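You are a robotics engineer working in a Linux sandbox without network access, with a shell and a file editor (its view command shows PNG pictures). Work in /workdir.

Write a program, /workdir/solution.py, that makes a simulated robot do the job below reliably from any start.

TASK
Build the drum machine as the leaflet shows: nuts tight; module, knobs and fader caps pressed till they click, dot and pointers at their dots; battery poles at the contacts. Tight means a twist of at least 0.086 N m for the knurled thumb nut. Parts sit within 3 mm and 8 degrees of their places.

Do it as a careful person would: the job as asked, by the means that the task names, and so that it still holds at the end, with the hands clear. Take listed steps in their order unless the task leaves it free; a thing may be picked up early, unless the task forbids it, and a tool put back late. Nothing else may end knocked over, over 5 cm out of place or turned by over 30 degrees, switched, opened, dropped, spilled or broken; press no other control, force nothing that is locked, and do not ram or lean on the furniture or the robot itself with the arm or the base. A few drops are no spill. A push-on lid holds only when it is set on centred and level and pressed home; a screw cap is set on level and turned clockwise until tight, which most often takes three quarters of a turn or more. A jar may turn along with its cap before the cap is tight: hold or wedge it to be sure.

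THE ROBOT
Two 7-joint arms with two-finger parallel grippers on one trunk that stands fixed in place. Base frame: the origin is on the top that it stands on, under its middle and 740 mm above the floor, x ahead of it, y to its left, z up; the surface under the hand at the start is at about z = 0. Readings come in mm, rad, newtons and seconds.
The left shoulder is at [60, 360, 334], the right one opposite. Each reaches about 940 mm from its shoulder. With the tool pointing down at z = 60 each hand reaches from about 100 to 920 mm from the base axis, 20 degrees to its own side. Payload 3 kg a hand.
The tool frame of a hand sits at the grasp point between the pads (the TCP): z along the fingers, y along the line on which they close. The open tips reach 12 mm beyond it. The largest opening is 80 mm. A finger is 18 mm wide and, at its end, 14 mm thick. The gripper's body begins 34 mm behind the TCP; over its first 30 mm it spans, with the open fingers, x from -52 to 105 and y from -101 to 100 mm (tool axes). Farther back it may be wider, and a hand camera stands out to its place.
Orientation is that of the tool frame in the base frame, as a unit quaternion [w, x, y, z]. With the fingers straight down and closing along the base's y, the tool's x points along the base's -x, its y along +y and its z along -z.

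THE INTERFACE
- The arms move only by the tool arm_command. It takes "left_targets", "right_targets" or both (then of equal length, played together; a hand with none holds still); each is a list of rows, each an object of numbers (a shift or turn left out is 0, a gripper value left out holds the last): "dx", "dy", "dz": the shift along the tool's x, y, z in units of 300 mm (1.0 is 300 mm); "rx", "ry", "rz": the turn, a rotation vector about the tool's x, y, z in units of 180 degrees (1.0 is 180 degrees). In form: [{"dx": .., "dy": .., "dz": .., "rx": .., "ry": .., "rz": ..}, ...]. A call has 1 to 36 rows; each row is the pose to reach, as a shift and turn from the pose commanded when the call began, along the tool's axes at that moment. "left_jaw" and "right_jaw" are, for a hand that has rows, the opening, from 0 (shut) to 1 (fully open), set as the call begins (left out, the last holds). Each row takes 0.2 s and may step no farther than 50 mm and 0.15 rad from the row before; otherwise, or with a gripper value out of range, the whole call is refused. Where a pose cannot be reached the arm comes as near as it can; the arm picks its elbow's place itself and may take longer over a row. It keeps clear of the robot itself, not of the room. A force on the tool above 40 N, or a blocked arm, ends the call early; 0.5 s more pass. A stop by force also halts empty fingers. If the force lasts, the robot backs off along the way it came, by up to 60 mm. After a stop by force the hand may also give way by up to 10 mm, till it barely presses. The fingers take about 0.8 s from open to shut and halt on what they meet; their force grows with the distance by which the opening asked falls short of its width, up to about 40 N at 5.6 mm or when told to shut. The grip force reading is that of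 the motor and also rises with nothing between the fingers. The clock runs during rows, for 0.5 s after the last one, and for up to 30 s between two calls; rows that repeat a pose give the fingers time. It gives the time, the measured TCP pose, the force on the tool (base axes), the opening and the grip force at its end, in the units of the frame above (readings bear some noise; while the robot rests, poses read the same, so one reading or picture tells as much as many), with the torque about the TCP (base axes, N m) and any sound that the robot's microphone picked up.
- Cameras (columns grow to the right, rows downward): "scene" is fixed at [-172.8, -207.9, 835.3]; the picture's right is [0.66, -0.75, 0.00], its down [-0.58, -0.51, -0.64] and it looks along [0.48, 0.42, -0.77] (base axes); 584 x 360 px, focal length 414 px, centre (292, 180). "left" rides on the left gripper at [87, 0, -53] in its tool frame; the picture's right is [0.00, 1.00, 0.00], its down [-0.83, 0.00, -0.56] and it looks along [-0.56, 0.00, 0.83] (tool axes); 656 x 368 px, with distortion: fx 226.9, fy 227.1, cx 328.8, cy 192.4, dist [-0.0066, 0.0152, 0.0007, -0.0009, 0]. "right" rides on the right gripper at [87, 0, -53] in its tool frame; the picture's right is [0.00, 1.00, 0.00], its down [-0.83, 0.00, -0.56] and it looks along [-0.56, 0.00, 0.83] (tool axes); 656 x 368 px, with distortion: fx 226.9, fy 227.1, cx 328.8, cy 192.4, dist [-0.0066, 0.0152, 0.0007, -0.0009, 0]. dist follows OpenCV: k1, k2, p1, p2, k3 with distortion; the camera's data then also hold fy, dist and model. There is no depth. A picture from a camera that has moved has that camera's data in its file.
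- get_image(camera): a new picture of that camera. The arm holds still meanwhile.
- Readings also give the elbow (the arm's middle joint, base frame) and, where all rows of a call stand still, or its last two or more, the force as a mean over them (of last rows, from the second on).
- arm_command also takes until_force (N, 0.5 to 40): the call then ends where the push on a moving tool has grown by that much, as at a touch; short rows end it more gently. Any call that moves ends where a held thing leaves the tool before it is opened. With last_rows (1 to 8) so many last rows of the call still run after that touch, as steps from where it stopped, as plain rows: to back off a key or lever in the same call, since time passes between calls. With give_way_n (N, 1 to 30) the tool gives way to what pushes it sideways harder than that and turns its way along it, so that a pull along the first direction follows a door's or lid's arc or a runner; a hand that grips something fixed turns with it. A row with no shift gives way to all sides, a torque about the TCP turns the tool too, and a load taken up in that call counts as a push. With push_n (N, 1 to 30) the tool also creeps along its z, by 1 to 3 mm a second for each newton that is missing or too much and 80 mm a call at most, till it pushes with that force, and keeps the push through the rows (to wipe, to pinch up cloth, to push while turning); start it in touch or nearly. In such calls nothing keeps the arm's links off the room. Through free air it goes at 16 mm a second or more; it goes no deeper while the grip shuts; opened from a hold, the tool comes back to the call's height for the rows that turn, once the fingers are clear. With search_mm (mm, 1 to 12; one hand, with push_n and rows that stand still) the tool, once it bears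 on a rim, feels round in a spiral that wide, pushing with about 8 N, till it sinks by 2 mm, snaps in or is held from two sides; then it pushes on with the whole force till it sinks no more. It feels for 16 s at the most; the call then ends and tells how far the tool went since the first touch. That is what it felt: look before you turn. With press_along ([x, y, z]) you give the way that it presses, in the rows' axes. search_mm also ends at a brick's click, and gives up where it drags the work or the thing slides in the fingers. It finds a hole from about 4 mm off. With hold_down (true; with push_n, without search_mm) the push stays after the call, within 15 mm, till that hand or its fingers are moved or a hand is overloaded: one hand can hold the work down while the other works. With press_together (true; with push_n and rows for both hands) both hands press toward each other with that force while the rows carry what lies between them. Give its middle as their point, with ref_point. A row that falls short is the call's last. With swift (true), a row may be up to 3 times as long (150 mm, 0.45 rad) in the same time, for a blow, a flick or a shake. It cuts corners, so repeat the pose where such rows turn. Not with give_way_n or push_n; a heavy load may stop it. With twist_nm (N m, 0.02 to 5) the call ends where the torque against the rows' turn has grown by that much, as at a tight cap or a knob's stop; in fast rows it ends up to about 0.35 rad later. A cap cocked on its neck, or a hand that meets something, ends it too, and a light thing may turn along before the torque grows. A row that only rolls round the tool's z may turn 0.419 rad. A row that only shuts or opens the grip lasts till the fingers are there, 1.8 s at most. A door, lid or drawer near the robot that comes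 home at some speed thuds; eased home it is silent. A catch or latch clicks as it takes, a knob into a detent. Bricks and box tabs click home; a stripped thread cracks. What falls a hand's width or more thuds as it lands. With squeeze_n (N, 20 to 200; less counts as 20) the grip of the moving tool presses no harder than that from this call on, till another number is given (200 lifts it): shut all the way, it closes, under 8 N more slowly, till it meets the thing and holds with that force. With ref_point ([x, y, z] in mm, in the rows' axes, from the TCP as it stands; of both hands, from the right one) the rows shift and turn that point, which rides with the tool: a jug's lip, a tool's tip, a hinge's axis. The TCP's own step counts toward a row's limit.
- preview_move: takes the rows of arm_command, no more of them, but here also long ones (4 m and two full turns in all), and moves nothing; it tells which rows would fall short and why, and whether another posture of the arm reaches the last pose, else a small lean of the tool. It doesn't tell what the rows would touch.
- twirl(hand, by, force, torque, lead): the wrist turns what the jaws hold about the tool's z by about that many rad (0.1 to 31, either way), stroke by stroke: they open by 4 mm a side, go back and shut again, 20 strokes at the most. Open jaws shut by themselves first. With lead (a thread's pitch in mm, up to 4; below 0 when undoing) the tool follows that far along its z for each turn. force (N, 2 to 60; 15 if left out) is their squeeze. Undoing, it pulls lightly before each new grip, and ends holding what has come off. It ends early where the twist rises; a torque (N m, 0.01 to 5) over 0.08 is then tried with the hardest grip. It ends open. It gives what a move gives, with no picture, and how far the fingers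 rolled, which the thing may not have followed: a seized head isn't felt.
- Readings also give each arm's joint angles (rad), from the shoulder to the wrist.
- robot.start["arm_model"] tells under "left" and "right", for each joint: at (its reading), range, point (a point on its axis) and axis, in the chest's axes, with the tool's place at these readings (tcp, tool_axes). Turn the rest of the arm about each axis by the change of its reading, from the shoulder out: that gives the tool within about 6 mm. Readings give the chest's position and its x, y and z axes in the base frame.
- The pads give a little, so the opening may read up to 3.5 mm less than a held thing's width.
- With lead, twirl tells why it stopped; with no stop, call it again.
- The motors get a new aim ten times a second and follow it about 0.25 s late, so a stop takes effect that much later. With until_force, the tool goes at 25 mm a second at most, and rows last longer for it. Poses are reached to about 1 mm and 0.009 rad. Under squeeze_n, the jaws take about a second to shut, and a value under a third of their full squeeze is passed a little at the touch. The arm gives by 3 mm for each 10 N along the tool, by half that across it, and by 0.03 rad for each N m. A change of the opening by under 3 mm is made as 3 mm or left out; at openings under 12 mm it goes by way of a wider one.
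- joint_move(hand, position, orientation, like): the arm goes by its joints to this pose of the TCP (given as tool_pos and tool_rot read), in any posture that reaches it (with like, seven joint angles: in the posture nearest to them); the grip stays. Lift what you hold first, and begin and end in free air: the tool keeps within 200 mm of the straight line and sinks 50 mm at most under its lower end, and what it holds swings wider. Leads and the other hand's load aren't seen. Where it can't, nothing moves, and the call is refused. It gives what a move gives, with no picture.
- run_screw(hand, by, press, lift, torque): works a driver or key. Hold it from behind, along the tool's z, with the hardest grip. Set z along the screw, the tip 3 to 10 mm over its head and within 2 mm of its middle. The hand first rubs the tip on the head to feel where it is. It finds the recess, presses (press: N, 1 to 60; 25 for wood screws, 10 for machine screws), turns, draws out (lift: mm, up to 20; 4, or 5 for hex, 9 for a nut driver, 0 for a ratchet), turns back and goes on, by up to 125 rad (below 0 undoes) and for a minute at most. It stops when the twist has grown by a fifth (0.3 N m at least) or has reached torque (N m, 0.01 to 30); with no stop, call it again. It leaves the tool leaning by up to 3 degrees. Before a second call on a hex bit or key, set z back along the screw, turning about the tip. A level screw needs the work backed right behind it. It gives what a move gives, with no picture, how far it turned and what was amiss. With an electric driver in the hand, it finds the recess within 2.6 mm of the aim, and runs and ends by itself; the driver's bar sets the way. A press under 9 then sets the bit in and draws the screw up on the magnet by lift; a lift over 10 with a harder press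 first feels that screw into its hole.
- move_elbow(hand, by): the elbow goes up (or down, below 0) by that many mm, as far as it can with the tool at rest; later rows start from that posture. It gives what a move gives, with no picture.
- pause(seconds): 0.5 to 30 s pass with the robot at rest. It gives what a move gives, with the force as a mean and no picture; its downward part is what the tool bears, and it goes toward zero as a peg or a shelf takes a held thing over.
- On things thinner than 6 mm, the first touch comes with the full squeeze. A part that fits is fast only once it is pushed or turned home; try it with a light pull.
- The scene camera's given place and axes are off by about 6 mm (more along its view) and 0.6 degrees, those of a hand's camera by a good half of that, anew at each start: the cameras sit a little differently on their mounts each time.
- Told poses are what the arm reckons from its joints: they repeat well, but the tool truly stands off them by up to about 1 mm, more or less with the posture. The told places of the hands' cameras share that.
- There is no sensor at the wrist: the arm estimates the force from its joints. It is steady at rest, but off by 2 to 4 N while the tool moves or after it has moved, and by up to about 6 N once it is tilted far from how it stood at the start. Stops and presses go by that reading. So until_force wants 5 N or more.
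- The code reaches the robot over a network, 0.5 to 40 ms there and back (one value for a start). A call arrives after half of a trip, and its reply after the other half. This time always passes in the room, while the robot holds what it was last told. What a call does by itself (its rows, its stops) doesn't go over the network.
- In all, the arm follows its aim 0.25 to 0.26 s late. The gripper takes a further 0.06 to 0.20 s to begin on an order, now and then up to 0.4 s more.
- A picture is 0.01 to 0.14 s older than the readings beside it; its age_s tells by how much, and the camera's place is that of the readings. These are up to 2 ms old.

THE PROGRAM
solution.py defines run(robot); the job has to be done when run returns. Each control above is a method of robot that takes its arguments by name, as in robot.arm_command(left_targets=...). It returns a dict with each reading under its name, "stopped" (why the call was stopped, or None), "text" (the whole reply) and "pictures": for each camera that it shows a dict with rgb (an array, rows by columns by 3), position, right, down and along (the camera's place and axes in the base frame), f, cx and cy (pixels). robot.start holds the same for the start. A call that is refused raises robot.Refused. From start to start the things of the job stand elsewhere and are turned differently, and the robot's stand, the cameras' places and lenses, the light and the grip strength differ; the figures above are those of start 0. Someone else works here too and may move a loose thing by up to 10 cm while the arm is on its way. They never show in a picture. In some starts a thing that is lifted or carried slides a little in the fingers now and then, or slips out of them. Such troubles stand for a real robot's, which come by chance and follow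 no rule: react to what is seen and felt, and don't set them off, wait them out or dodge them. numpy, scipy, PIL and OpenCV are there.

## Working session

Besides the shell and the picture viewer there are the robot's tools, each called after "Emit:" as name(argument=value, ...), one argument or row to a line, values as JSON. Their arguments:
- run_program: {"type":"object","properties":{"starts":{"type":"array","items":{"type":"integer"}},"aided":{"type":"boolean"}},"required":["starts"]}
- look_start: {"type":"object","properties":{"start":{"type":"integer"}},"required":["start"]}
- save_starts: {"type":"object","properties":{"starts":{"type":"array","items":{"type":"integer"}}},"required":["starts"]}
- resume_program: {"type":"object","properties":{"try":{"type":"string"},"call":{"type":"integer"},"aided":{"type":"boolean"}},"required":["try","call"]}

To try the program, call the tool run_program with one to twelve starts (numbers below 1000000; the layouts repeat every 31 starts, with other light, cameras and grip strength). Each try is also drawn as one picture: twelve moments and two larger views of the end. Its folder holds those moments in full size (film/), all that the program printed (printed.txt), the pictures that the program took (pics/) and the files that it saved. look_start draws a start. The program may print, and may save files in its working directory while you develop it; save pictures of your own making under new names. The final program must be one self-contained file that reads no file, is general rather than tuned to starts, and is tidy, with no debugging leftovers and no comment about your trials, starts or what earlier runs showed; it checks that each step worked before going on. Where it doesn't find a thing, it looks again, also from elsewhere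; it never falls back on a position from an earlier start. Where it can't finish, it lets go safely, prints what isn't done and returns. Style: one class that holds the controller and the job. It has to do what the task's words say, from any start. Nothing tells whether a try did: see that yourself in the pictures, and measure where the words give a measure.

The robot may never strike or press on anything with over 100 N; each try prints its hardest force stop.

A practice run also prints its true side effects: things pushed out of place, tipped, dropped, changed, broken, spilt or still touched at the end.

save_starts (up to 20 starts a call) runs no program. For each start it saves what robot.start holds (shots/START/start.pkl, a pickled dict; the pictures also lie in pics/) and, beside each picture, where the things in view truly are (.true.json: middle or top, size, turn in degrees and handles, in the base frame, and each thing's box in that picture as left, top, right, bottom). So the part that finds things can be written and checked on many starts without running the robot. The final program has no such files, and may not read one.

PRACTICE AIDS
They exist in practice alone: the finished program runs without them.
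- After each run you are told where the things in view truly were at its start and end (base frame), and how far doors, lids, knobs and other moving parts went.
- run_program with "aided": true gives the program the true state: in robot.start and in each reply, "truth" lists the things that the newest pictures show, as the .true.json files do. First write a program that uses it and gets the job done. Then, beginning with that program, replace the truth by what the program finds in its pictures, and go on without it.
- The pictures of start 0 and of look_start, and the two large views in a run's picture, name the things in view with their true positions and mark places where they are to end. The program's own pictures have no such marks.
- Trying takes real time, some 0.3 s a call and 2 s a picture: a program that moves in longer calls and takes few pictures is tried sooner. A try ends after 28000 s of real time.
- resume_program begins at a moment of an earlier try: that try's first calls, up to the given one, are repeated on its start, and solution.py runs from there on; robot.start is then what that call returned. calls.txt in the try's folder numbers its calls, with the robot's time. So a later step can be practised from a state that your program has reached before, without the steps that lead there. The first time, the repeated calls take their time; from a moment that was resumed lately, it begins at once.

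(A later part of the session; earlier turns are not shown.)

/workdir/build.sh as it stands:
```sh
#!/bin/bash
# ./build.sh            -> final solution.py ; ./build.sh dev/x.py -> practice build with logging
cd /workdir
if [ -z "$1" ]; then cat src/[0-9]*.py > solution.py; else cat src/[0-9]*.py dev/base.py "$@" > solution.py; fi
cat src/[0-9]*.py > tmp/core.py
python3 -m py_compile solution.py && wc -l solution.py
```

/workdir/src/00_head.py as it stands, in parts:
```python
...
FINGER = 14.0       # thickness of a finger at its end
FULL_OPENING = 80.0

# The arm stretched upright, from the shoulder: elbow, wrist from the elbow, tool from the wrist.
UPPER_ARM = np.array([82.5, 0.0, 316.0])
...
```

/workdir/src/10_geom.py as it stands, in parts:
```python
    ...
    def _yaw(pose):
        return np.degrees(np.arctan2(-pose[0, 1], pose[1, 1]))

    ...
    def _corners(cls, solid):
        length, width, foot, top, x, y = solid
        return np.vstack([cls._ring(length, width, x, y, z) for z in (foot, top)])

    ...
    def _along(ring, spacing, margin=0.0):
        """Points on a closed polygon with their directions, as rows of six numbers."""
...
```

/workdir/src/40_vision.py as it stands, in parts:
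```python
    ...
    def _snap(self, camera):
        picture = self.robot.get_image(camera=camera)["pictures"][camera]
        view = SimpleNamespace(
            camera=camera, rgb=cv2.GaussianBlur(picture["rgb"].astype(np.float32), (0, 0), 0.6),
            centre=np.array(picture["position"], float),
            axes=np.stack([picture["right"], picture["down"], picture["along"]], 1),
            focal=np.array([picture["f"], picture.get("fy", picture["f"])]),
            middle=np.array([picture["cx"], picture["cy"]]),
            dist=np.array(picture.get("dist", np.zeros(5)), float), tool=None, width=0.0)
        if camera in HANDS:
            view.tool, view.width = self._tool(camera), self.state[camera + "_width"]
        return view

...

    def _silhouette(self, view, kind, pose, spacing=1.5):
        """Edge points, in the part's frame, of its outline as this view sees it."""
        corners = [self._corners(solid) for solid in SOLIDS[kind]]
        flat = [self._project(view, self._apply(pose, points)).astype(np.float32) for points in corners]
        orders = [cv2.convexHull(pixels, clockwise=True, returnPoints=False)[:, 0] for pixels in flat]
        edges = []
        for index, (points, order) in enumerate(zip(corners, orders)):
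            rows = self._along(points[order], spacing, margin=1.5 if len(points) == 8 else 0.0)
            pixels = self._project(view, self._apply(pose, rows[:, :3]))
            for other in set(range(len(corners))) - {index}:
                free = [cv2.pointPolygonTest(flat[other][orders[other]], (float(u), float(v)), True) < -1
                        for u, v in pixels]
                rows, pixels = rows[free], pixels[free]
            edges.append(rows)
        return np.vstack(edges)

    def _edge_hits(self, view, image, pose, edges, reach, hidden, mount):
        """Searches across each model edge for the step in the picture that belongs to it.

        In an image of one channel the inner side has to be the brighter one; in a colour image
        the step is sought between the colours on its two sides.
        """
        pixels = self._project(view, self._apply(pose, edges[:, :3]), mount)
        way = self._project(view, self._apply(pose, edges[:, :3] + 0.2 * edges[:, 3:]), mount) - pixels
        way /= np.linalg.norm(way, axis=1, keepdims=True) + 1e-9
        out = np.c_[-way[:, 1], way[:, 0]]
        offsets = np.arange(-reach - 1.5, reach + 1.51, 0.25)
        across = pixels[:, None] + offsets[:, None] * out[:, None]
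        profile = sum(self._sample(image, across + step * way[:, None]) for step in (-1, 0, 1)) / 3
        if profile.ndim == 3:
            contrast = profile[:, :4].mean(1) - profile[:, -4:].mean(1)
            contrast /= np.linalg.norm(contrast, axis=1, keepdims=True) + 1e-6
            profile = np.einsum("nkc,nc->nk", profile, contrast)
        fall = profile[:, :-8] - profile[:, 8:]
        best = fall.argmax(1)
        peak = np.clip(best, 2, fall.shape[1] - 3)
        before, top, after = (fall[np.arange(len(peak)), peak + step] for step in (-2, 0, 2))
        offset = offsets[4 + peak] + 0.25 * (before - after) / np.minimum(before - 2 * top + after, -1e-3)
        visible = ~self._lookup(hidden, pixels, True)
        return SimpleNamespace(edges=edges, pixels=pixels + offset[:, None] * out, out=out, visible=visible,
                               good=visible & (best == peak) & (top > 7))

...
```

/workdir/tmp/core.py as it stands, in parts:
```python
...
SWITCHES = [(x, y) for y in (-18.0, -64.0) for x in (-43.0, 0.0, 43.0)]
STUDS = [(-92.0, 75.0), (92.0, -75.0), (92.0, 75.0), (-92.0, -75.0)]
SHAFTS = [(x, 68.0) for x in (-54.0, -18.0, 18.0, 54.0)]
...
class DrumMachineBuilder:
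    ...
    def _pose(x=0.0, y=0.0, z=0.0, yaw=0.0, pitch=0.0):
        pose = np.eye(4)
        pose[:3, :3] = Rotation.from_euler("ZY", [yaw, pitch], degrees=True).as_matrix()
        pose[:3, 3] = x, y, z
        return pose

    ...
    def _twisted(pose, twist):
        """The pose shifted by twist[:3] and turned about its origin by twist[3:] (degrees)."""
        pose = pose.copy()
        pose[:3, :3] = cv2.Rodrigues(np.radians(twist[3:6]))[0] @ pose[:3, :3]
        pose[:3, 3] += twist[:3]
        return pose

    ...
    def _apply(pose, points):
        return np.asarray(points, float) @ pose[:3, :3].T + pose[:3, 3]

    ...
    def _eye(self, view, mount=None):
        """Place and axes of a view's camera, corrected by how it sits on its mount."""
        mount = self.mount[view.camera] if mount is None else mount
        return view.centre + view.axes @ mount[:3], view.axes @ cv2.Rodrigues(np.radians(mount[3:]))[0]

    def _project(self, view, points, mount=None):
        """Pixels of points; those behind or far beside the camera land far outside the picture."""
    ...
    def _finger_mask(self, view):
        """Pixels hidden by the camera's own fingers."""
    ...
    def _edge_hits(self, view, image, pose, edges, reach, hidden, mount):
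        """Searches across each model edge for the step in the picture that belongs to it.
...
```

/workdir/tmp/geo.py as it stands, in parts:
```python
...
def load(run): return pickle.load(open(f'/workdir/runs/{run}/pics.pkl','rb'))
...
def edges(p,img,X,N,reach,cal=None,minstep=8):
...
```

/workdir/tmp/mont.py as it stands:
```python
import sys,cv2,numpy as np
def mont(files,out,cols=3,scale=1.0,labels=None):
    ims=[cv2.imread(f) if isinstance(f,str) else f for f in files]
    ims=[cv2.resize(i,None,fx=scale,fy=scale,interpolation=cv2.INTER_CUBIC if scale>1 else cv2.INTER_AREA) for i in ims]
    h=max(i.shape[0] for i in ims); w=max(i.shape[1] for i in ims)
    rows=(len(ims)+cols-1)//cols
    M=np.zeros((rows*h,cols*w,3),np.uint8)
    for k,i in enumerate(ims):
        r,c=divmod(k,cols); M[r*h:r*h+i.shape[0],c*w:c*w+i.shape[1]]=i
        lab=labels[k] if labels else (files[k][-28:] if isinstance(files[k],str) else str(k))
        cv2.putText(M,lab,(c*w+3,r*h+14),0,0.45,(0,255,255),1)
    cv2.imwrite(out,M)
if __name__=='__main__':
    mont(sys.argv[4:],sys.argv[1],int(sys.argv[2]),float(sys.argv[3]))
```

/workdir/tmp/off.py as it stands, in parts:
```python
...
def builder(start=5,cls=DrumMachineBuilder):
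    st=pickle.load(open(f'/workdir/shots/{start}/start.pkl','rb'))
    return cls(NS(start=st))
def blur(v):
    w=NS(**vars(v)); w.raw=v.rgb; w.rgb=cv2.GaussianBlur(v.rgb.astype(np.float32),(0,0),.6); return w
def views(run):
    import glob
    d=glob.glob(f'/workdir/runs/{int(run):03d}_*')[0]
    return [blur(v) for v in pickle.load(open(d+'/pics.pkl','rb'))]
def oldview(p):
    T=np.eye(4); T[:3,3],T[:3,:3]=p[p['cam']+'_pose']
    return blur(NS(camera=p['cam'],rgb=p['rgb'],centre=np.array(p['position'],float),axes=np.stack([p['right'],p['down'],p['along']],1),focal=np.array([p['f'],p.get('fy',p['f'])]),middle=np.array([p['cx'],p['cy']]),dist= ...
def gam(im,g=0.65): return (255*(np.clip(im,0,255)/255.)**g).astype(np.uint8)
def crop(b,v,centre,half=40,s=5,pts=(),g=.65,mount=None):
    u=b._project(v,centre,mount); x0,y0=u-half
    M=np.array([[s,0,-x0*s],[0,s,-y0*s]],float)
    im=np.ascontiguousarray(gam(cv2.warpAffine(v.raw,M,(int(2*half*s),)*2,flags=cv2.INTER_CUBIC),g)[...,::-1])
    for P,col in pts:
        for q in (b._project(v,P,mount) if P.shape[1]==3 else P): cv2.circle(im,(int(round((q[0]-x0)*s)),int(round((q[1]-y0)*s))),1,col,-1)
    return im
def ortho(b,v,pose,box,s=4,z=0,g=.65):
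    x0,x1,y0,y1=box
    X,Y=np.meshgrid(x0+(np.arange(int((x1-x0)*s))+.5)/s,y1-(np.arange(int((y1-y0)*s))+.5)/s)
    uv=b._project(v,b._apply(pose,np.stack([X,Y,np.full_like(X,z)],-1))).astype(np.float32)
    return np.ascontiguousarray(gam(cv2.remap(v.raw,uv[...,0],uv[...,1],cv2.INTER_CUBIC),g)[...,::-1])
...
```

View /workdir/tmp/a.png

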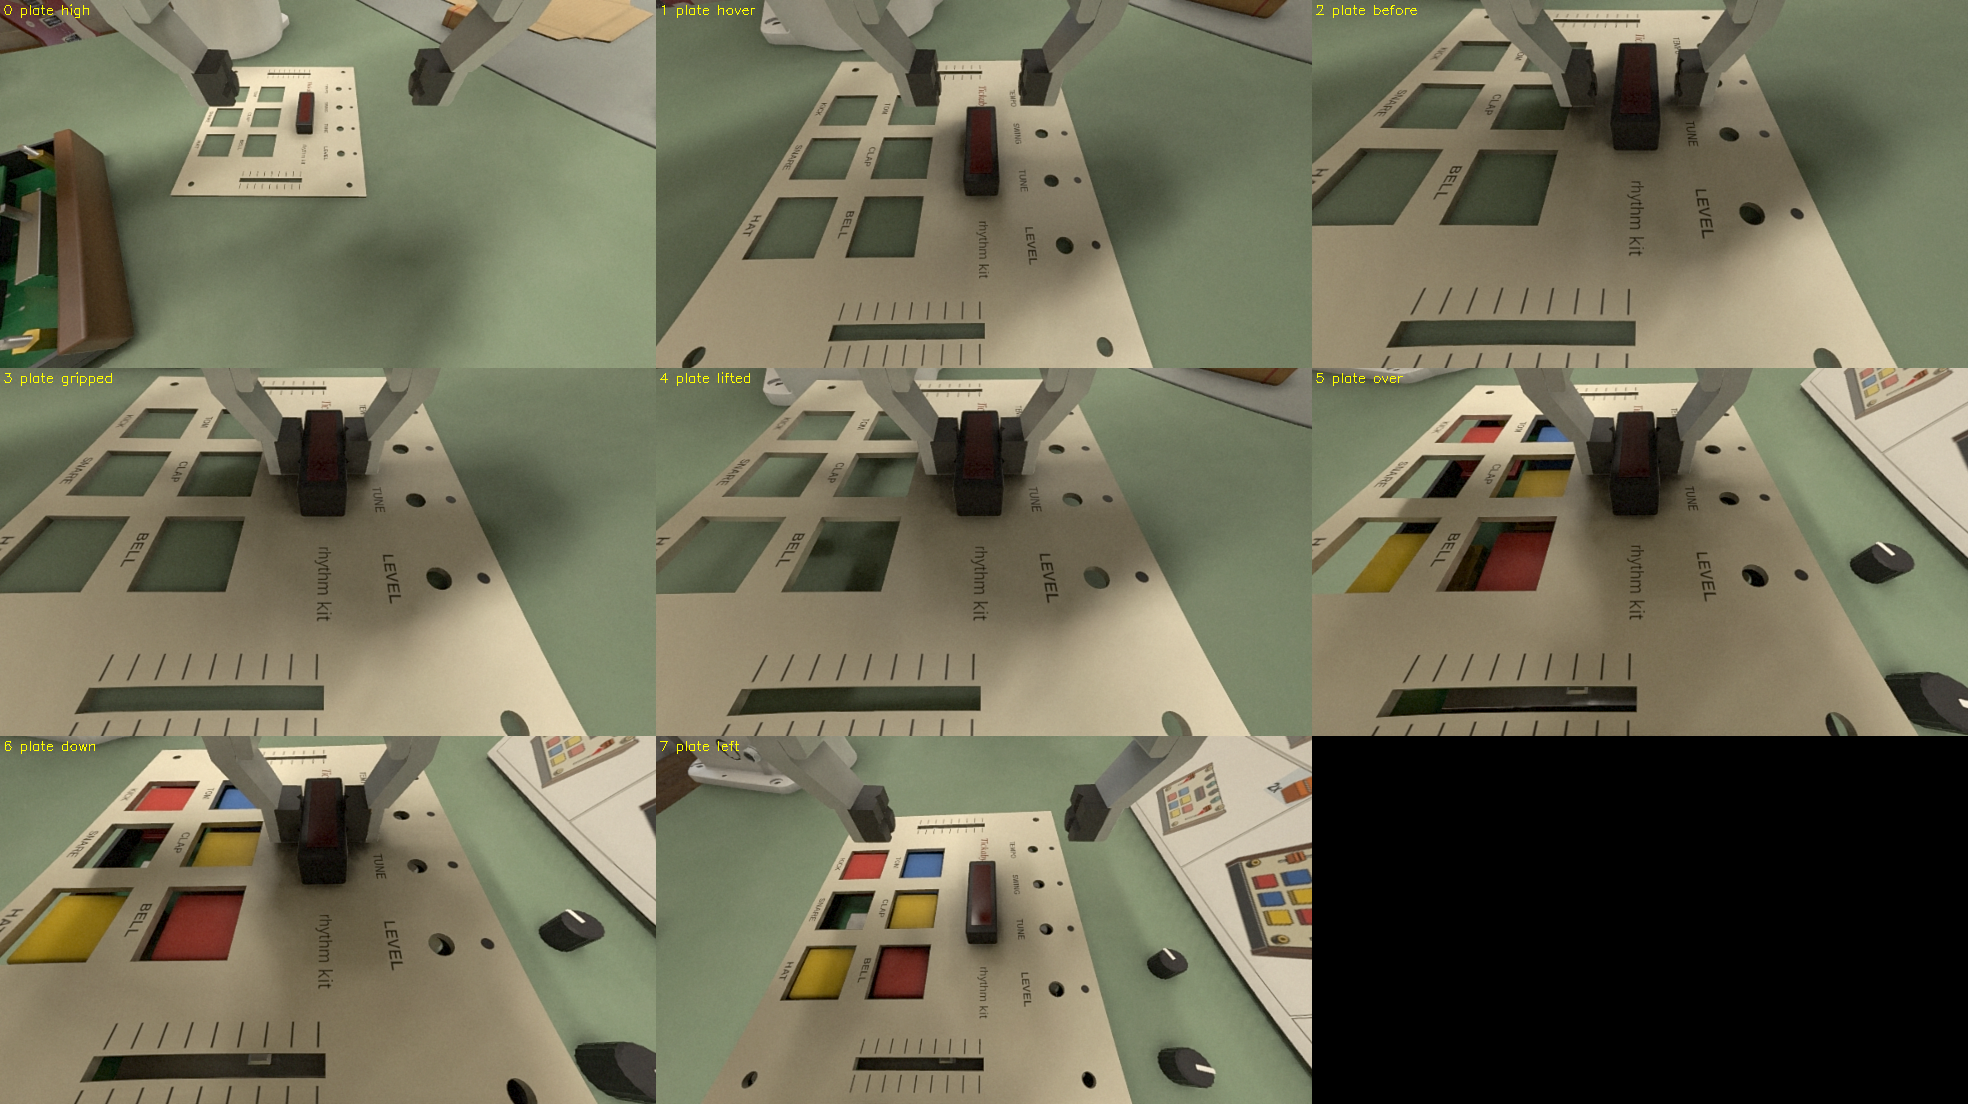

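```bash
cd /workdir; cat > tmp/pfit.py <<'EOF'
from off import *
from scipy.optimize import least_squares
def pfit(b,D,items,reaches=(4,3,2,2),fixed=(),verbose=True):
    """items: list of (view, image, fn(d,view,pose)->edges, posefn(d), mountfn(d), hidden). Edge selection frozen per reach via fn returning (edges, keep)."""
    keys=[k for k in D if k not in fixed]; D=dict(D)
    for reach in reaches:
        H=[]
        for v,img,fn,pf,mf,hid in items:
            E,keep=fn(D,v,pf(D),None); h=b._edge_hits(v,img,pf(D),E,reach,hid,mf(D)); h.keep=keep; H.append(h)
        def res(w):
            d=dict(D); d.update(zip(keys,w)); out=[]
            for (v,img,fn,pf,mf,hid),h in zip(items,H):
                E,_=fn(d,v,pf(d),h.keep)
                out.append(((b._project(v,b._apply(pf(d),E[h.good,:3]),mf(d))-h.pixels[h.good])*h.out[h.good]).sum(1)+d.get('bias',0))
            return np.concatenate(out+[(np.array(w)-w0)*0.02])
        w0=np.array([D[k] for k in keys],float)
        s=least_squares(res,w0,loss='cauchy',f_scale=max(.4,reach/6),max_nfev=12,diff_step=None); D.update(zip(keys,s.x))
    if verbose: print(len(s.fun),'med',round(np.median(abs(s.fun)),3),{k:round(float(x),2) for k,x in D.items()})
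    return D,H
def seg(ring,n,m):
    rows=[]
    for a,c in zip(ring,np.roll(ring,-1,0)):
        L=np.linalg.norm(c-a); w=(c-a)/L; t=m+(np.arange(n)+.5)/n*(L-2*m); rows.append(np.c_[a+t[:,None]*w,np.tile(w,(n,1))])
    return np.vstack(rows)
EOF
cat > tmp/t4.py <<'EOF'
from pfit import *
b=builder(); V=[oldview(p) for p in pickle.load(open('/workdir/runs/005_start5/pics.pkl','rb'))]; W=views(17)
ml=np.array([2.05, 0.95, -4.55, -0.13, -0.03, 0.05])
R=b._ring
def plate(d,v,pose,keep):
    t=d['t']
    occ=[seg(R(d['L'],d['W'],0,0,t),40,4)]+[seg(R(d['win'],d['win'],x,y+d['wy'],t)[::-1],7,3) for x,y in SWITCHES]+[seg(R(d['sw'],d['sl'],s*d['sx'],d['sy'],t)[::-1],10,1) for s in(1,-1)]
    occ+=[seg(R(d['hp'],0,x,y,t)[::-1],1,0) for x,y in SHAFTS]+[seg(R(d['hs'],0,np.sign(x)*d['stx'],np.sign(y)*d['sty'],t)[::-1],1,0) for x,y in STUDS]
    occ.append(seg(R(d['bl'],d['bw'],0,d['by'],d['bz'])[::-1],8,3)); nb=32
    occ=np.vstack(occ)
    flat=np.vstack([seg(R(d['dd'],0,x,d['dy'],t)[::-1],1,0)[::2] for x,y in SHAFTS])
    foot=seg(R(d['bl'],d['bw'],0,d['by'],t)[::-1],8,3)
    E=np.vstack([occ,foot,flat])
    if keep is None:
        eye=b._apply(np.linalg.inv(pose),b._eye(v)[0]); out=np.c_[E[:,4],-E[:,3]]
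        facing=((eye[:2]-E[:,:2])*out).sum(1)
        keep=facing<0; keep[len(occ)-nb:len(occ)]=facing[len(occ)-nb:len(occ)]>0; keep[len(occ)+32:]=True
    return E[keep],keep
D=dict(L=208,W=180,t=3,win=32,wy=0,sw=4.6,sl=60,sx=87,sy=0,hp=8,hs=6,stx=92,sty=75,bl=56,bw=18,by=29,bz=18,dd=4,dy=83,bias=0.1)
items=[]
for k,v in enumerate([V[i] for i in (33,38,39,41,42,43)]+W[:4]):
    x,y,a=(275,324.6,-35.3) if k<6 else (273.5,324,-35.3)
    g=k if k==9 else int(k>=6)
    D.update({f'x{g}':x,f'y{g}':y,f'a{g}':a})
    mf=(lambda d:ml) if k<6 else (lambda d:np.array([d[f'm{i}'] for i in range(6)]))
    items.append((v,v.rgb[...,0].copy(),plate,lambda d,g=g:b._pose(d[f'x{g}'],d[f'y{g}'],0,d[f'a{g}']),mf,b._finger_mask(v)))
D.update({f'm{i}':x for i,x in enumerate([-1.35,.76,-2.93,.27,.03,.03])})
D,H=pfit(b,D,items,(5,4,3,2,2))
ims=[]
for k in (2,4,7,9):
    v=items[k][0]; im=cv2.resize(gam(v.raw,.8)[...,::-1],None,fx=1.5,fy=1.5,interpolation=cv2.INTER_CUBIC); h=H[k]
    P=b._project(v,b._apply(items[k][3](D),h.edges[:,:3]),items[k][4](D))
    for q,g,vis,px in zip(P,h.good,h.visible,h.pixels):
        if vis: cv2.circle(im,tuple(int(round(c)) for c in (q+.5)*1.5-.5),1,(255,0,255) if g and np.linalg.norm(px-q)<1 else (0,0,255),-1)
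    ims.append(im)
mont(ims,'tmp/a.png',2,1)
EOF
python3 tmp/t4.py
```

```text
3251 med 0.185 {'L': 207.43, 'W': 179.7, 't': 4.08, 'win': 32.37, 'wy': -0.12, 'sw': 5.12, 'sl': 60.29, 'sx': 86.93, 'sy': -0.01, 'hp': 8.49, 'hs': 5.79, 'stx': 91.84, 'sty': 74.91, 'bl': 55.54, 'bw': 17.76, 'by': 28.91, 'bz': 18.65, 'dd': 4.17, 'dy': 82.74, 'bias': 0.35, 'x0': 274.78, 'y0': 325.17, 'a0': -35.33, 'x1': 302.5, 'y1': 305.22, 'a1': -35.16, 'x9': 301.9, 'y9': 304.09, 'a9': -34.75, 'm0': -2.64, 'm1': -26.25, 'm2': -22.14, 'm3': 0.35, 'm4': 0.22, 'm5': 0.01}
```

View /workdir/tmp/a.png

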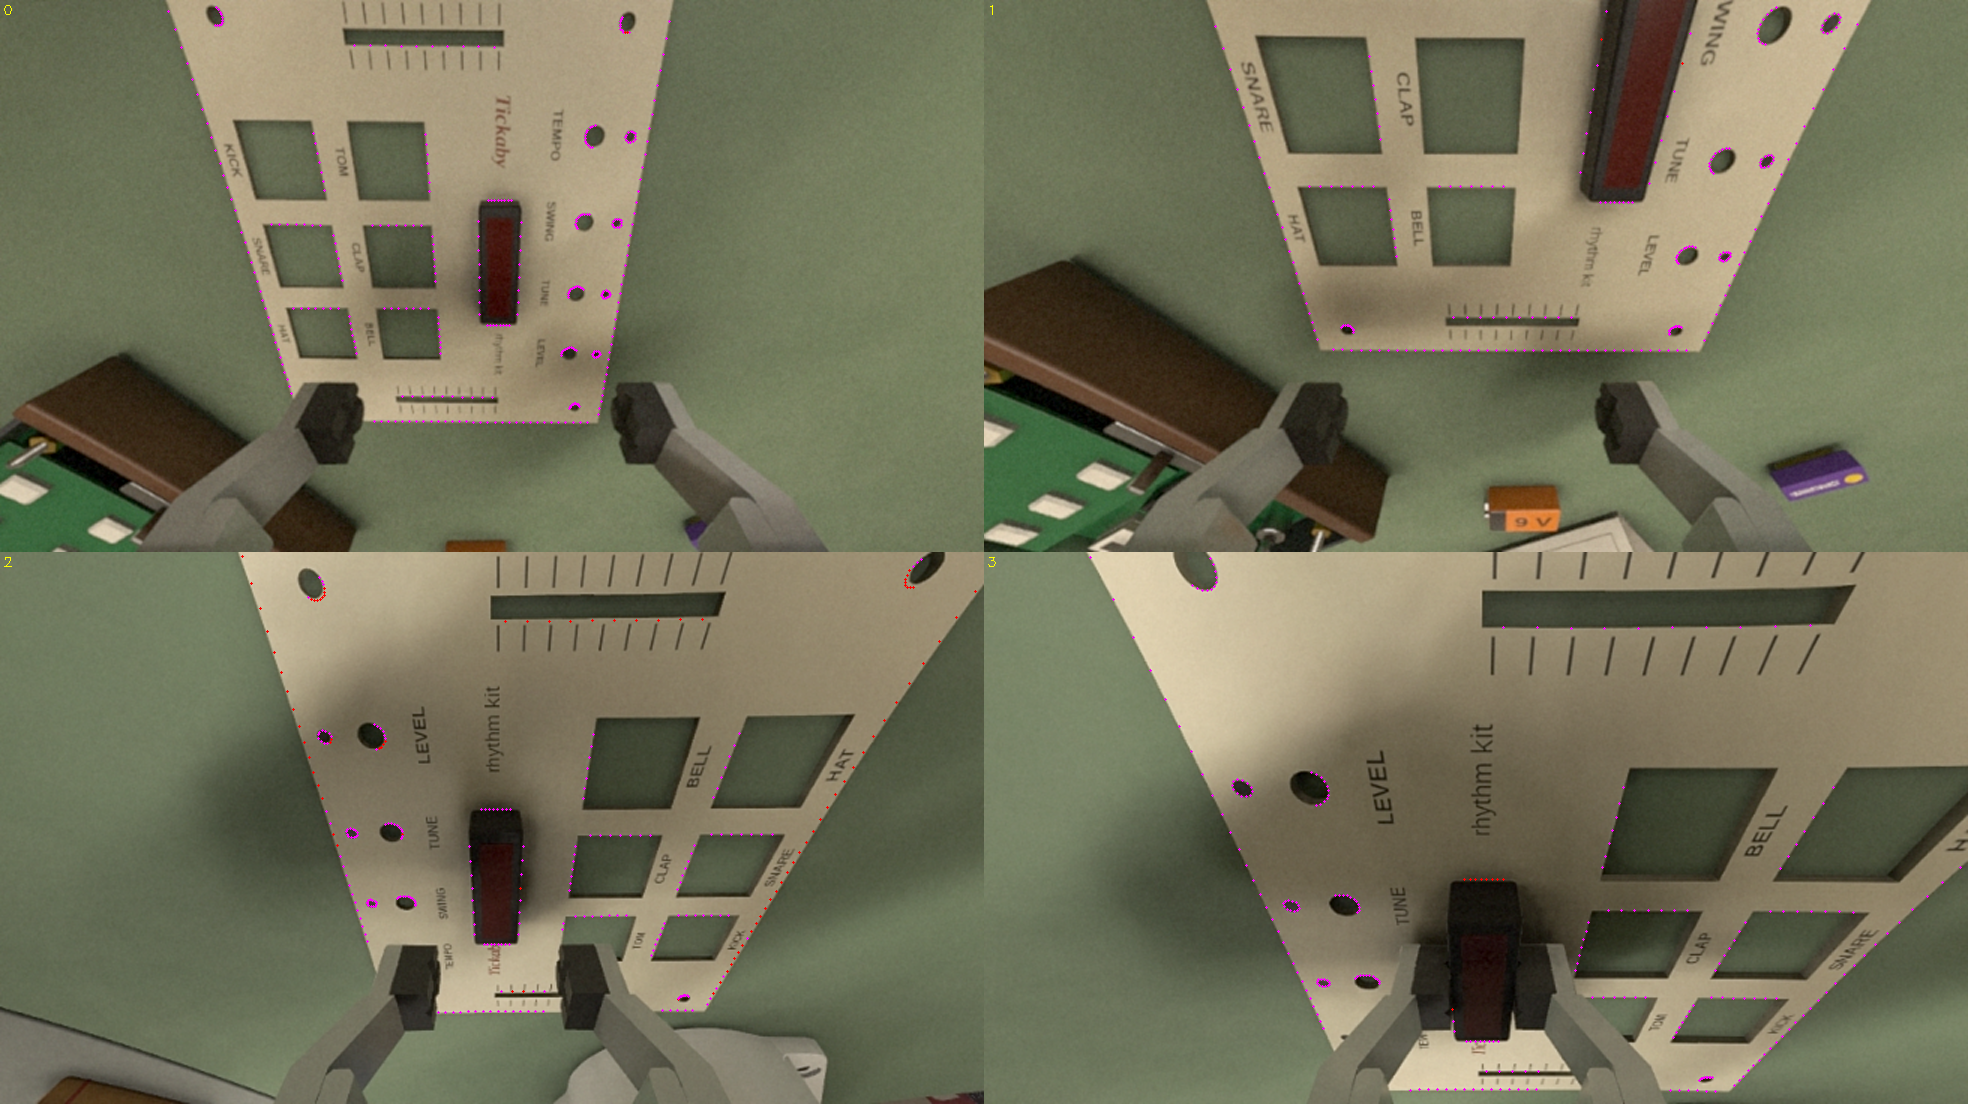

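```bash
cd /workdir; cat > tmp/t5.py <<'EOF'
exec(open('/workdir/tmp/t4.py').read().split("D=dict(")[0])
for g in (1,1.6,2.2):
    D=dict(L=208,W=180,t=4,win=32.4,wy=0,sw=5,sl=60,sx=87,sy=0,hp=8.4,hs=6,stx=92,sty=75,bl=56,bw=18,by=29,bz=18,dd=4,dy=83,bias=0.1)
    items=[]
    for k,(v,x,y,a) in enumerate([(V[i],274.8,325.2,-35.3) for i in (33,38,39,41,42,43)]+[(W[i],273.3,324.3,-35) for i in (0,1,2,3)]):
        D.update({f'x{k}':x,f'y{k}':y,f'a{k}':a,f'z{k}':0,f'p{k}':0,f'q{k}':0})
        m=ml if k<6 else np.array([-1.35,.76,-2.93,.27,.03,.03])
        img=cv2.GaussianBlur(255*(v.raw[...,0].astype(np.float32)/255)**g,(0,0),.6)
        items.append((v,img,plate,lambda d,g=k:b._twisted(b._pose(d[f'x{g}'],d[f'y{g}'],d[f'z{g}'],d[f'a{g}']),np.array([0,0,0,d[f'p{g}'],d[f'q{g}'],0])),lambda d,m=m:m,b._finger_mask(v)))
    D,H=pfit(b,D,items,(5,3,2,2),fixed=('t','stx','sty','sx'),verbose=False)
    print(g,{k:round(float(x),2) for k,x in D.items() if not k[-1].isdigit()})
for k in range(10): print(k,np.array([D[c+str(k)] for c in 'xyzapq']))
EOF
python3 tmp/t5.py
```

```text
1 {'L': 207.57, 'W': 179.78, 't': 4.0, 'win': 32.26, 'wy': -0.02, 'sw': 5.38, 'sl': 60.27, 'sx': 87.0, 'sy': -0.02, 'hp': 8.36, 'hs': 5.95, 'stx': 92.0, 'sty': 75.0, 'bl': 55.41, 'bw': 17.67, 'by': 29.04, 'bz': 18.5, 'dd': 4.08, 'dy': 82.75, 'bias': 0.27}
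1.6 {'L': 207.6, 'W': 179.81, 't': 4.0, 'win': 32.24, 'wy': -0.03, 'sw': 5.38, 'sl': 60.31, 'sx': 87.0, 'sy': -0.03, 'hp': 8.39, 'hs': 5.99, 'stx': 92.0, 'sty': 75.0, 'bl': 55.53, 'bw': 17.74, 'by': 29.02, 'bz': 18.53, 'dd': 4.11, 'dy': 82.74, 'bias': 0.17}
2.2 {'L': 207.63, 'W': 179.84, 't': 4.0, 'win': 32.23, 'wy': -0.03, 'sw': 5.34, 'sl': 60.34, 'sx': 87.0, 'sy': -0.05, 'hp': 8.41, 'hs': 6.0, 'stx': 92.0, 'sty': 75.0, 'bl': 55.79, 'bw': 17.83, 'by': 29.01, 'bz': 18.42, 'dd': 4.12, 'dy': 82.74, 'bias': 0.07}
0 [274.85 325.22   0.12 -35.32   0.16  -0.01]
1 [274.92 325.31   0.03 -35.27   0.18  -0.21]
2 [274.59 325.16  -0.39 -35.3    0.15  -0.27]
3 [274.72 324.82   0.17 -35.28   0.14  -0.13]
4 [274.72 324.98   0.01 -35.27   0.17  -0.13]
5 [274.5  324.98   0.02 -35.27   0.09  -0.12]
6 [274.79 324.15  -0.12 -35.34   0.08  -0.05]
7 [275.29 323.71   0.01 -35.24   0.23  -0.03]
8 [274.53 323.37  -0.51 -35.29   0.17  -0.05]
9 [273.94 322.26  -0.56 -34.89   0.21  -0.04]
```

```bash
cd /workdir
cat > tmp/t6.py <<'EOF'
from pfit import *
b=builder(); V=[oldview(p) for p in pickle.load(open('/workdir/runs/005_start5/pics.pkl','rb'))]
b.mount['left']=np.array([2.2, 1.09, -4.36, -0.1, -0.06, 0.07]); C=b._pose(310.28,31.37,0,-90.45)
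ims=[ortho(b,V[0],C,(-130,130,-105,105),3.5,z=38),ortho(b,V[11],C,(-130,130,-105,105),3.5,z=38)]
ims+=[np.ascontiguousarray(cv2.resize(gam(V[k].raw)[::-1,::-1,::-1],None,fx=1.38,fy=1.38)) for k in (1,12)]
mont(ims,'tmp/a.png',2,1)
EOF
python3 tmp/t6.py
```

```text
(no output)
```

View /workdir/tmp/a.png

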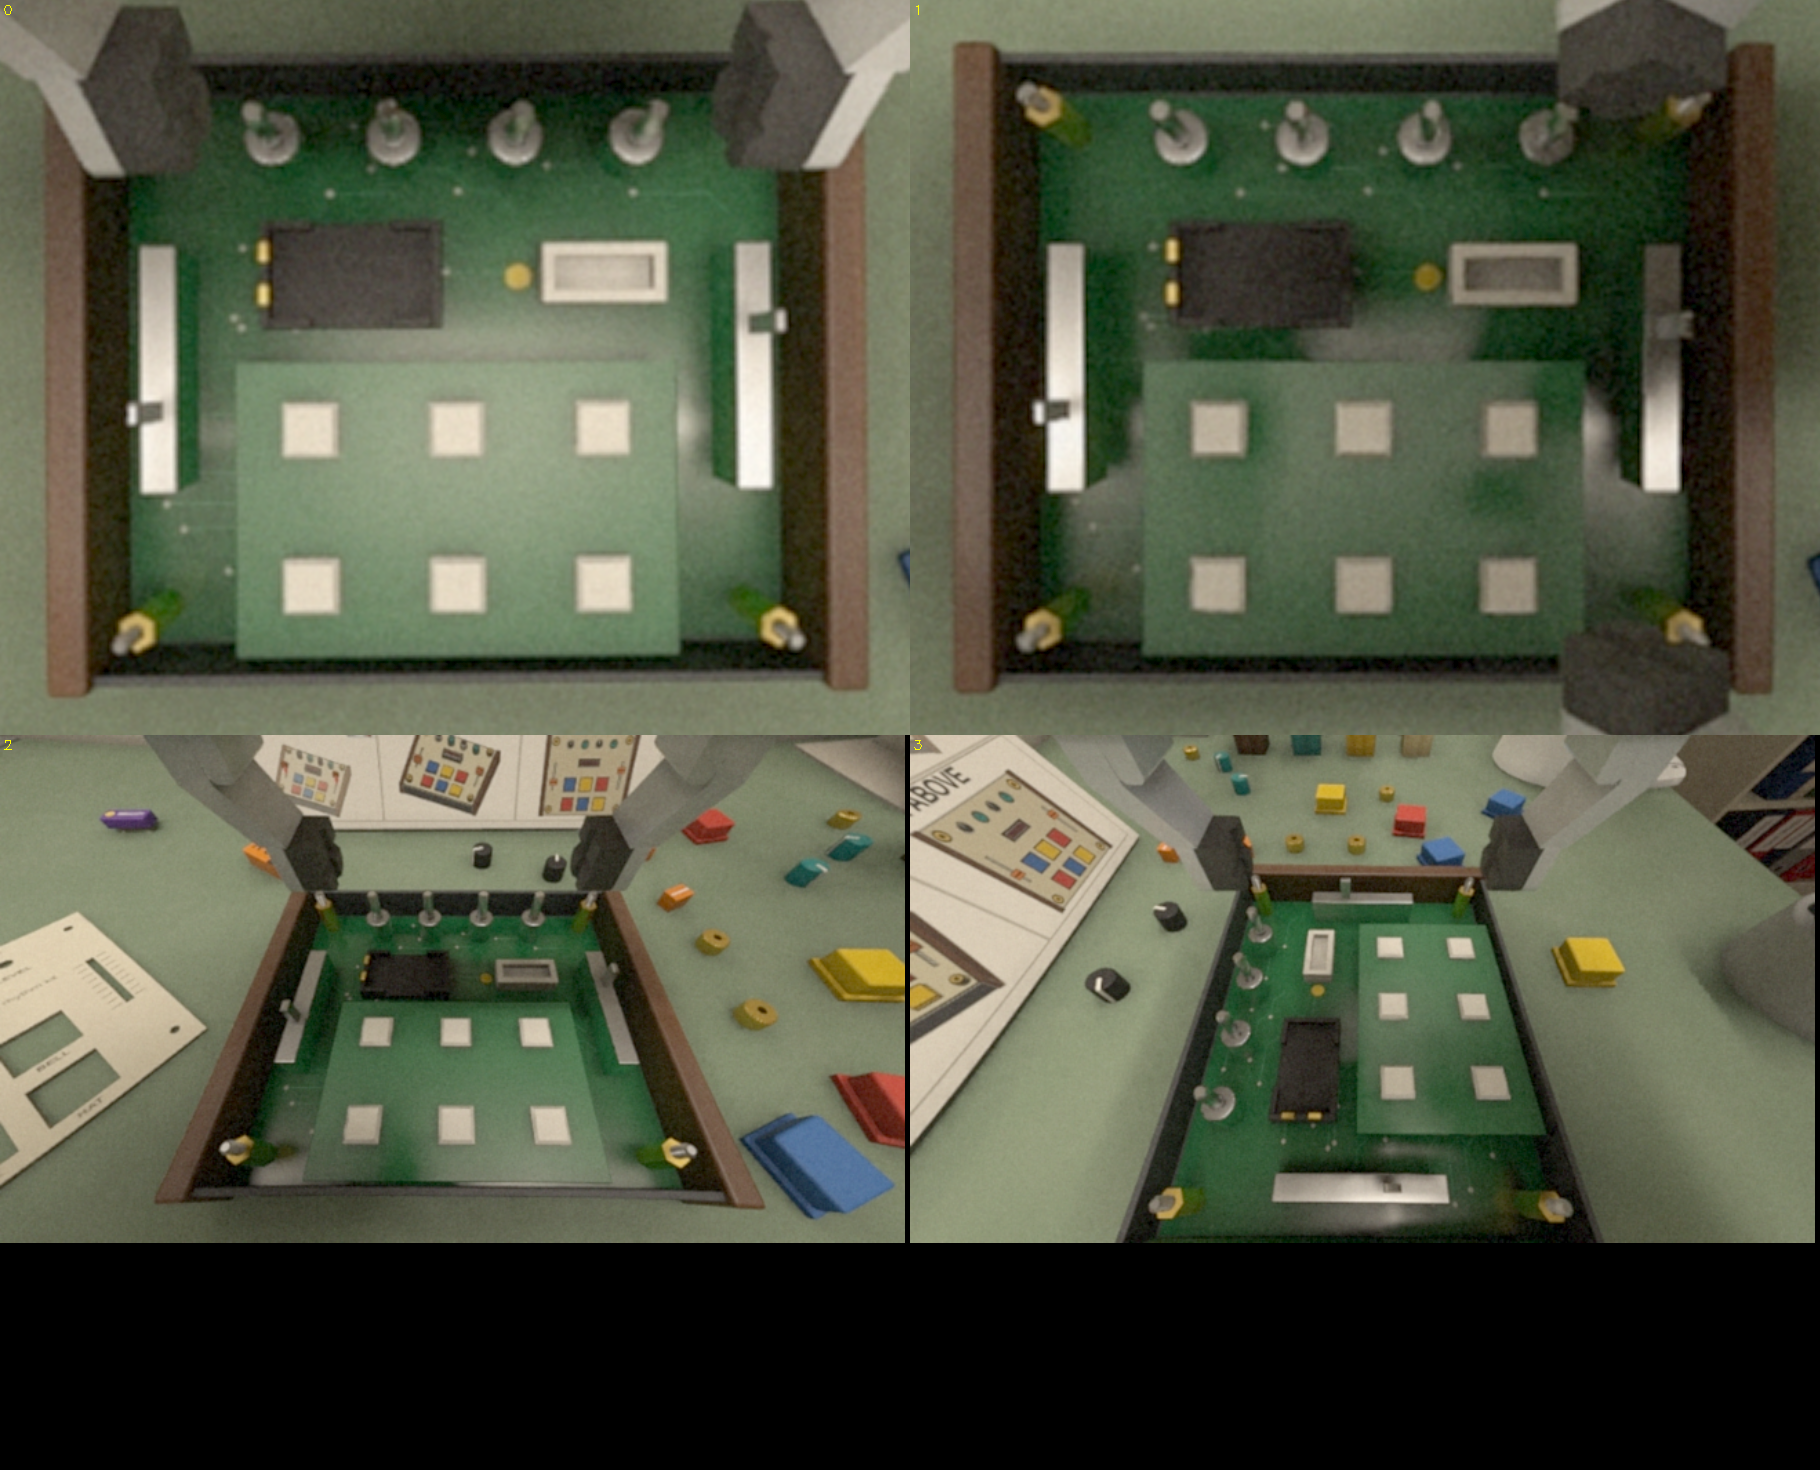

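```bash
cd /workdir; python3 - <<'EOF'
s=open('tmp/off.py').read()
s=s.replace("w.rgb=cv2.GaussianBlur(v.rgb.astype(np.float32),(0,0),.6); return w","w.rgb=cv2.GaussianBlur(v.rgb.astype(np.float32),(0,0),.6); w.light=cv2.GaussianBlur((v.rgb.astype(np.float32)/255)**2.2,(0,0),.6); return w")
open('tmp/off.py','w').write(s)
s=open('src/40_vision.py').read()
s=s.replace('''        view = SimpleNamespace(
            camera=camera, rgb=cv2.GaussianBlur(picture["rgb"].astype(np.float32), (0, 0), 0.6),
''','''        rgb = picture["rgb"].astype(np.float32)
        view = SimpleNamespace(
            camera=camera, rgb=cv2.GaussianBlur(rgb, (0, 0), 0.6),
            light=cv2.GaussianBlur((rgb / 255) ** GAMMA, (0, 0), 0.6),
''')
s=s.replace('''        if profile.ndim == 3:
''','''        level = profile.reshape(len(profile), -1).mean(1) + 0.004
        profile = (profile.T * 255 / GAMMA * level ** (1 / GAMMA - 1)).T
        if profile.ndim == 3:
''')
a=s.index('    def _silhouette'); e=s.index('    def _edge_hits')
s=s[:a]+'''    def _silhouette(self, view, solids, pose, spacing=1.5):
        """Edge points, in a part's frame, of the outline that its solids have in this view."""
        eye = self._apply(np.linalg.inv(pose), self._eye(view)[0])
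        outlines = []
        for length, width, foot, top, x, y, radius in solids:
            core = self._corners((length - 2 * radius, max(0, width - 2 * radius), foot + radius, top - radius, x, y))
            pixels = self._project(view, self._apply(pose, core)).astype(np.float32)
            order = cv2.convexHull(pixels, clockwise=True, returnPoints=False)[:, 0]
            rows = self._along(core[order], spacing, margin=1.0 if width else 0.0)
            out = np.cross(rows[:, :3] - eye, rows[:, 3:])
            rows[:, :3] += radius * out / np.linalg.norm(out, axis=1, keepdims=True)
            outlines.append(rows)
        if len(solids) > 1:
            flat = [self._project(view, self._apply(pose, self._corners(solid))) for solid in solids]
            hulls = [cv2.convexHull(pixels.astype(np.float32)) for pixels in flat]
            for index, rows in enumerate(outlines):
                outlines[index] = rows[[
                    all(cv2.pointPolygonTest(hull, pixel, True) < -1 for hull in hulls[:index] + hulls[index + 1:])
                    for pixel in self._project(view, self._apply(pose, rows[:, :3])).tolist()]]
        return np.vstack(outlines)

'''+s[e:]
open('src/40_vision.py','w').write(s)
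s=open('src/10_geom.py').read()
s=s.replace("length, width, foot, top, x, y = solid\n","length, width, foot, top, x, y = solid[:6]\n")
open('src/10_geom.py','w').write(s)
s=open('src/00_head.py').read()
s=s.replace("FULL_OPENING = 80.0\n","FULL_OPENING = 80.0\nGAMMA = 2.2         # of the pictures\n")
open('src/00_head.py','w').write(s)
EOF
./build.sh
cat >> tmp/pfit.py <<'EOF'
def silfn(b,solfn,sp=1.5):
    def fn(d,v,pose,keep):
        sol=solfn(d); eye=b._apply(np.linalg.inv(pose),b._eye(v)[0])
        cores=[b._corners((l-2*r,(w-2*r) if w else 0,f+r,t-r,x,y)) for l,w,f,t,x,y,r in sol]
        first=keep is None
        if first:
            S=[]
            for c in cores:
                o=cv2.convexHull(b._project(v,b._apply(pose,c)).astype(np.float32),clockwise=True,returnPoints=False)[:,0]; s=[]
                for a,e in zip(o,np.roll(o,-1)):
                    L=np.linalg.norm(c[a]-c[e]); m=1 if len(c)==8 else 0; n=max(1,int((L-2*m)/sp))
                    s+=[(a,e,(m+(i+.5)*(L-2*m)/n)/L) for i in range(n)]
                S.append(np.array(s))
            keep=[S,None]
        R=[]
        for c,s,so in zip(cores,keep[0],sol):
            a,e=c[s[:,0].astype(int)],c[s[:,1].astype(int)]; p=a+(e-a)*s[:,2:]; w=(e-a)/np.linalg.norm(e-a,axis=1,keepdims=True)
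            o=np.cross(p-eye,w); R.append(np.c_[p+so[6]*o/np.linalg.norm(o,axis=1,keepdims=True),w])
        if first:
            hs=[cv2.convexHull(b._project(v,b._apply(pose,b._corners(so))).astype(np.float32)) for so in sol]
            keep[1]=np.concatenate([[all(cv2.pointPolygonTest(h,px,True)<-1 for h in hs[:i]+hs[i+1:]) for px in b._project(v,b._apply(pose,r[:,:3])).tolist()] for i,r in enumerate(R)])
        return np.vstack(R)[keep[1]],keep
    return fn
def overlay(b,D,item,h,centre=None,half=45,s=3):
    v=item[0]; P=b._project(v,b._apply(item[3](D),h.edges[:,:3]),item[4](D)); ok=h.good&(np.linalg.norm(h.pixels-P,axis=1)<1)
    if centre is None:
        im=cv2.resize(gam(v.raw,.8)[...,::-1],None,fx=s,fy=s,interpolation=cv2.INTER_CUBIC)
        for q,g in zip(P[h.visible],ok[h.visible]): cv2.circle(im,tuple(int(round(c)) for c in (q+.5)*s-.5),1,(255,0,255) if g else (0,0,255),-1)
        return im
    return crop(b,v,b._apply(item[3](D),centre),half,s,[(P[ok],(255,0,255)),(P[h.visible&~ok],(0,0,255))],mount=item[4](D))
EOF
cat > tmp/t7.py <<'EOF'
from pfit import *
b=builder(); V=[oldview(p) for p in pickle.load(open('/workdir/runs/005_start5/pics.pkl','rb'))]
R=b._ring
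def board(d,v,pose,keep):
    E=[seg(R(d['sw'],d['sw'],x*d['px']/43,y,d['swz']),4,2) for x,y in SWITCHES]+[seg(R(d['fw'],d['fh'],s*d['fx'],0,d['fz']),8,2) for s in(1,-1)]
    E+=[seg(R(d['sow'],d['soh'],d['sox'],d['soy'],d['soz']),6,2),seg(R(d['siw'],d['sih'],d['sox'],d['soy'],d['soz'])[::-1],5,2)]+[seg(R(d['pd'],0,x,d['py'],d['pz']),1,0) for x,y in SHAFTS]+[seg(R(d['dd'],0,d['dx'],29,d['dz']),1,0)[::2]]
    return np.vstack(E),1
D=dict(x=310.28,y=31.37,a=-90.45,sw=16,px=43,swz=31.2,fw=10,fh=72,fx=87,fz=33.6,sow=38,soh=18,sox=46,soy=29,soz=22.5,siw=31,sih=11,pd=15.3,py=68,pz=31.3,dd=7.5,dx=20.4,dz=13.7,bias=0,
  cw=12,cl=186,cx=111,ct=40,cr=2,tl=180,tt=36)
D.update({f'm{i}':x for i,x in enumerate([2.2, 1.09, -4.36, -0.1, -0.06, 0.07])})
pf=lambda d:b._pose(d['x'],d['y'],0,d['a']); mf=lambda d:np.array([d[f'm{i}'] for i in range(6)]); b.mount['left']=mf(D)
cs=silfn(b,lambda d:[(d['cw'],d['cl'],0,d['ct'],s*d['cx'],0,d['cr']) for s in(1,-1)]+[(210,d['tl'],0,d['tt'],0,0,0)],4)
items=[(v,v.light[...,0].copy(),board,pf,mf,b._finger_mask(v)) for v in V[:33]]+[(v,v.light,cs,pf,mf,b._finger_mask(v)) for v in V[:33]]
D,H=pfit(b,D,items,(4,3,2,2))
mont([overlay(b,D,items[k],H[k],s=1.5) for k in (34,45,40,58)],'tmp/a.png',2,1)
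m=mf(D); b.mount['left']=m
for kind,idx,p,d0,sol in [('battery',range(48,54),(477,198,57),dict(l=45.5,w=26,t=17,ox=1.5,r=1.5),lambda d:[(d['l'],d['w'],0,d['t'],1.5,0,d['r'])]),('module',range(54,60),(539,363,-85.6),dict(l=40,w=18,f=6,t=15,r=1),lambda d:[(d['l'],d['w'],d['f'],d['t'],0,0,d['r'])])]:
    d0.update(x=p[0],y=p[1],a=p[2]); it=[(V[k],V[k].light,silfn(b,sol),pf,lambda d:m,b._finger_mask(V[k])) for k in idx]
    pfit(b,d0,it)
W=views(12)+views(13)+views(14)
it=[];d0=dict(w=30,t=18,r=2,fw=34,ft=2,fr=0.3)
for v in W:
    if v.tag in('pad hover','pad before grip') and v.tool[2,3]<57:
        k=len(it)//2; 
        if v.tag=='pad hover': d0.update({f'x{k}':v.tool[0,3],f'y{k}':v.tool[1,3],f'a{k}':b._yaw(v.tool)})
        it.append((v,v.light,silfn(b,lambda d:[(d['w'],d['w'],0,d['t'],0,0,d['r']),(d['fw'],d['fw'],0,d['ft'],0,0,0)]),lambda d,k=k:b._pose(d[f'x{k}'],d[f'y{k}'],0,d[f'a{k}']),lambda d:m,b._finger_mask(v)))
print(len(it)); D,H=pfit(b,d0,it)
mont([overlay(b,D,it[k],H[k],[0,0,9],50,3) for k in range(12)],'tmp/b.png',6,1)
EOF
python3 tmp/t7.py
```

```text
436 solution.py
10677 med 0.355 {'x': 310.27, 'y': 31.4, 'a': -90.44, 'sw': 15.71, 'px': 42.96, 'swz': 31.21, 'fw': 9.36, 'fh': 71.36, 'fx': 86.9, 'fz': 33.6, 'sow': 37.63, 'soh': 17.67, 'sox': 46.07, 'soy': 28.95, 'soz': 22.51, 'siw': 31.06, 'sih': 11.09, 'pd': 15.12, 'py': 68.15, 'pz': 31.23, 'dd': 7.2, 'dx': 20.46, 'dz': 13.56, 'bias': 0.06, 'cw': 11.57, 'cl': 185.51, 'cx': 111.21, 'ct': 39.56, 'cr': 1.55, 'tl': 181.73, 'tt': 36.08, 'm0': 2.3, 'm1': 1.05, 'm2': -4.35, 'm3': -0.12, 'm4': -0.08, 'm5': 0.06}
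454 med 0.314 {'l': 46.02, 'w': 26.02, 't': 19.07, 'ox': 1.5, 'r': 4.25, 'x': 477.32, 'y': 198.93, 'a': 56.5}
461 med 0.302 {'l': 39.3, 'w': 17.37, 'f': 6.93, 't': 15.7, 'r': -0.54, 'x': 538.57, 'y': 363.18, 'a': -85.66}
12
137 med 0.255 {'w': 32.49, 't': 22.22, 'r': 15.65, 'fw': 34.42, 'ft': 3.65, 'fr': 0.3, 'x0': 235.46, 'y0': -140.75, 'a0': -68.48, 'x1': 146.77, 'y1': -18.24, 'a1': -91.82, 'x2': 166.58, 'y2': -15.26, 'a2': -91.28, 'x3': 258.76, 'y3': -200.95, 'a3': -100.9, 'x4': 526.97, 'y4': -225.67, 'a4': -79.21, 'x5': 343.92, 'y5': -243.97, 'a5': -92.14}
```

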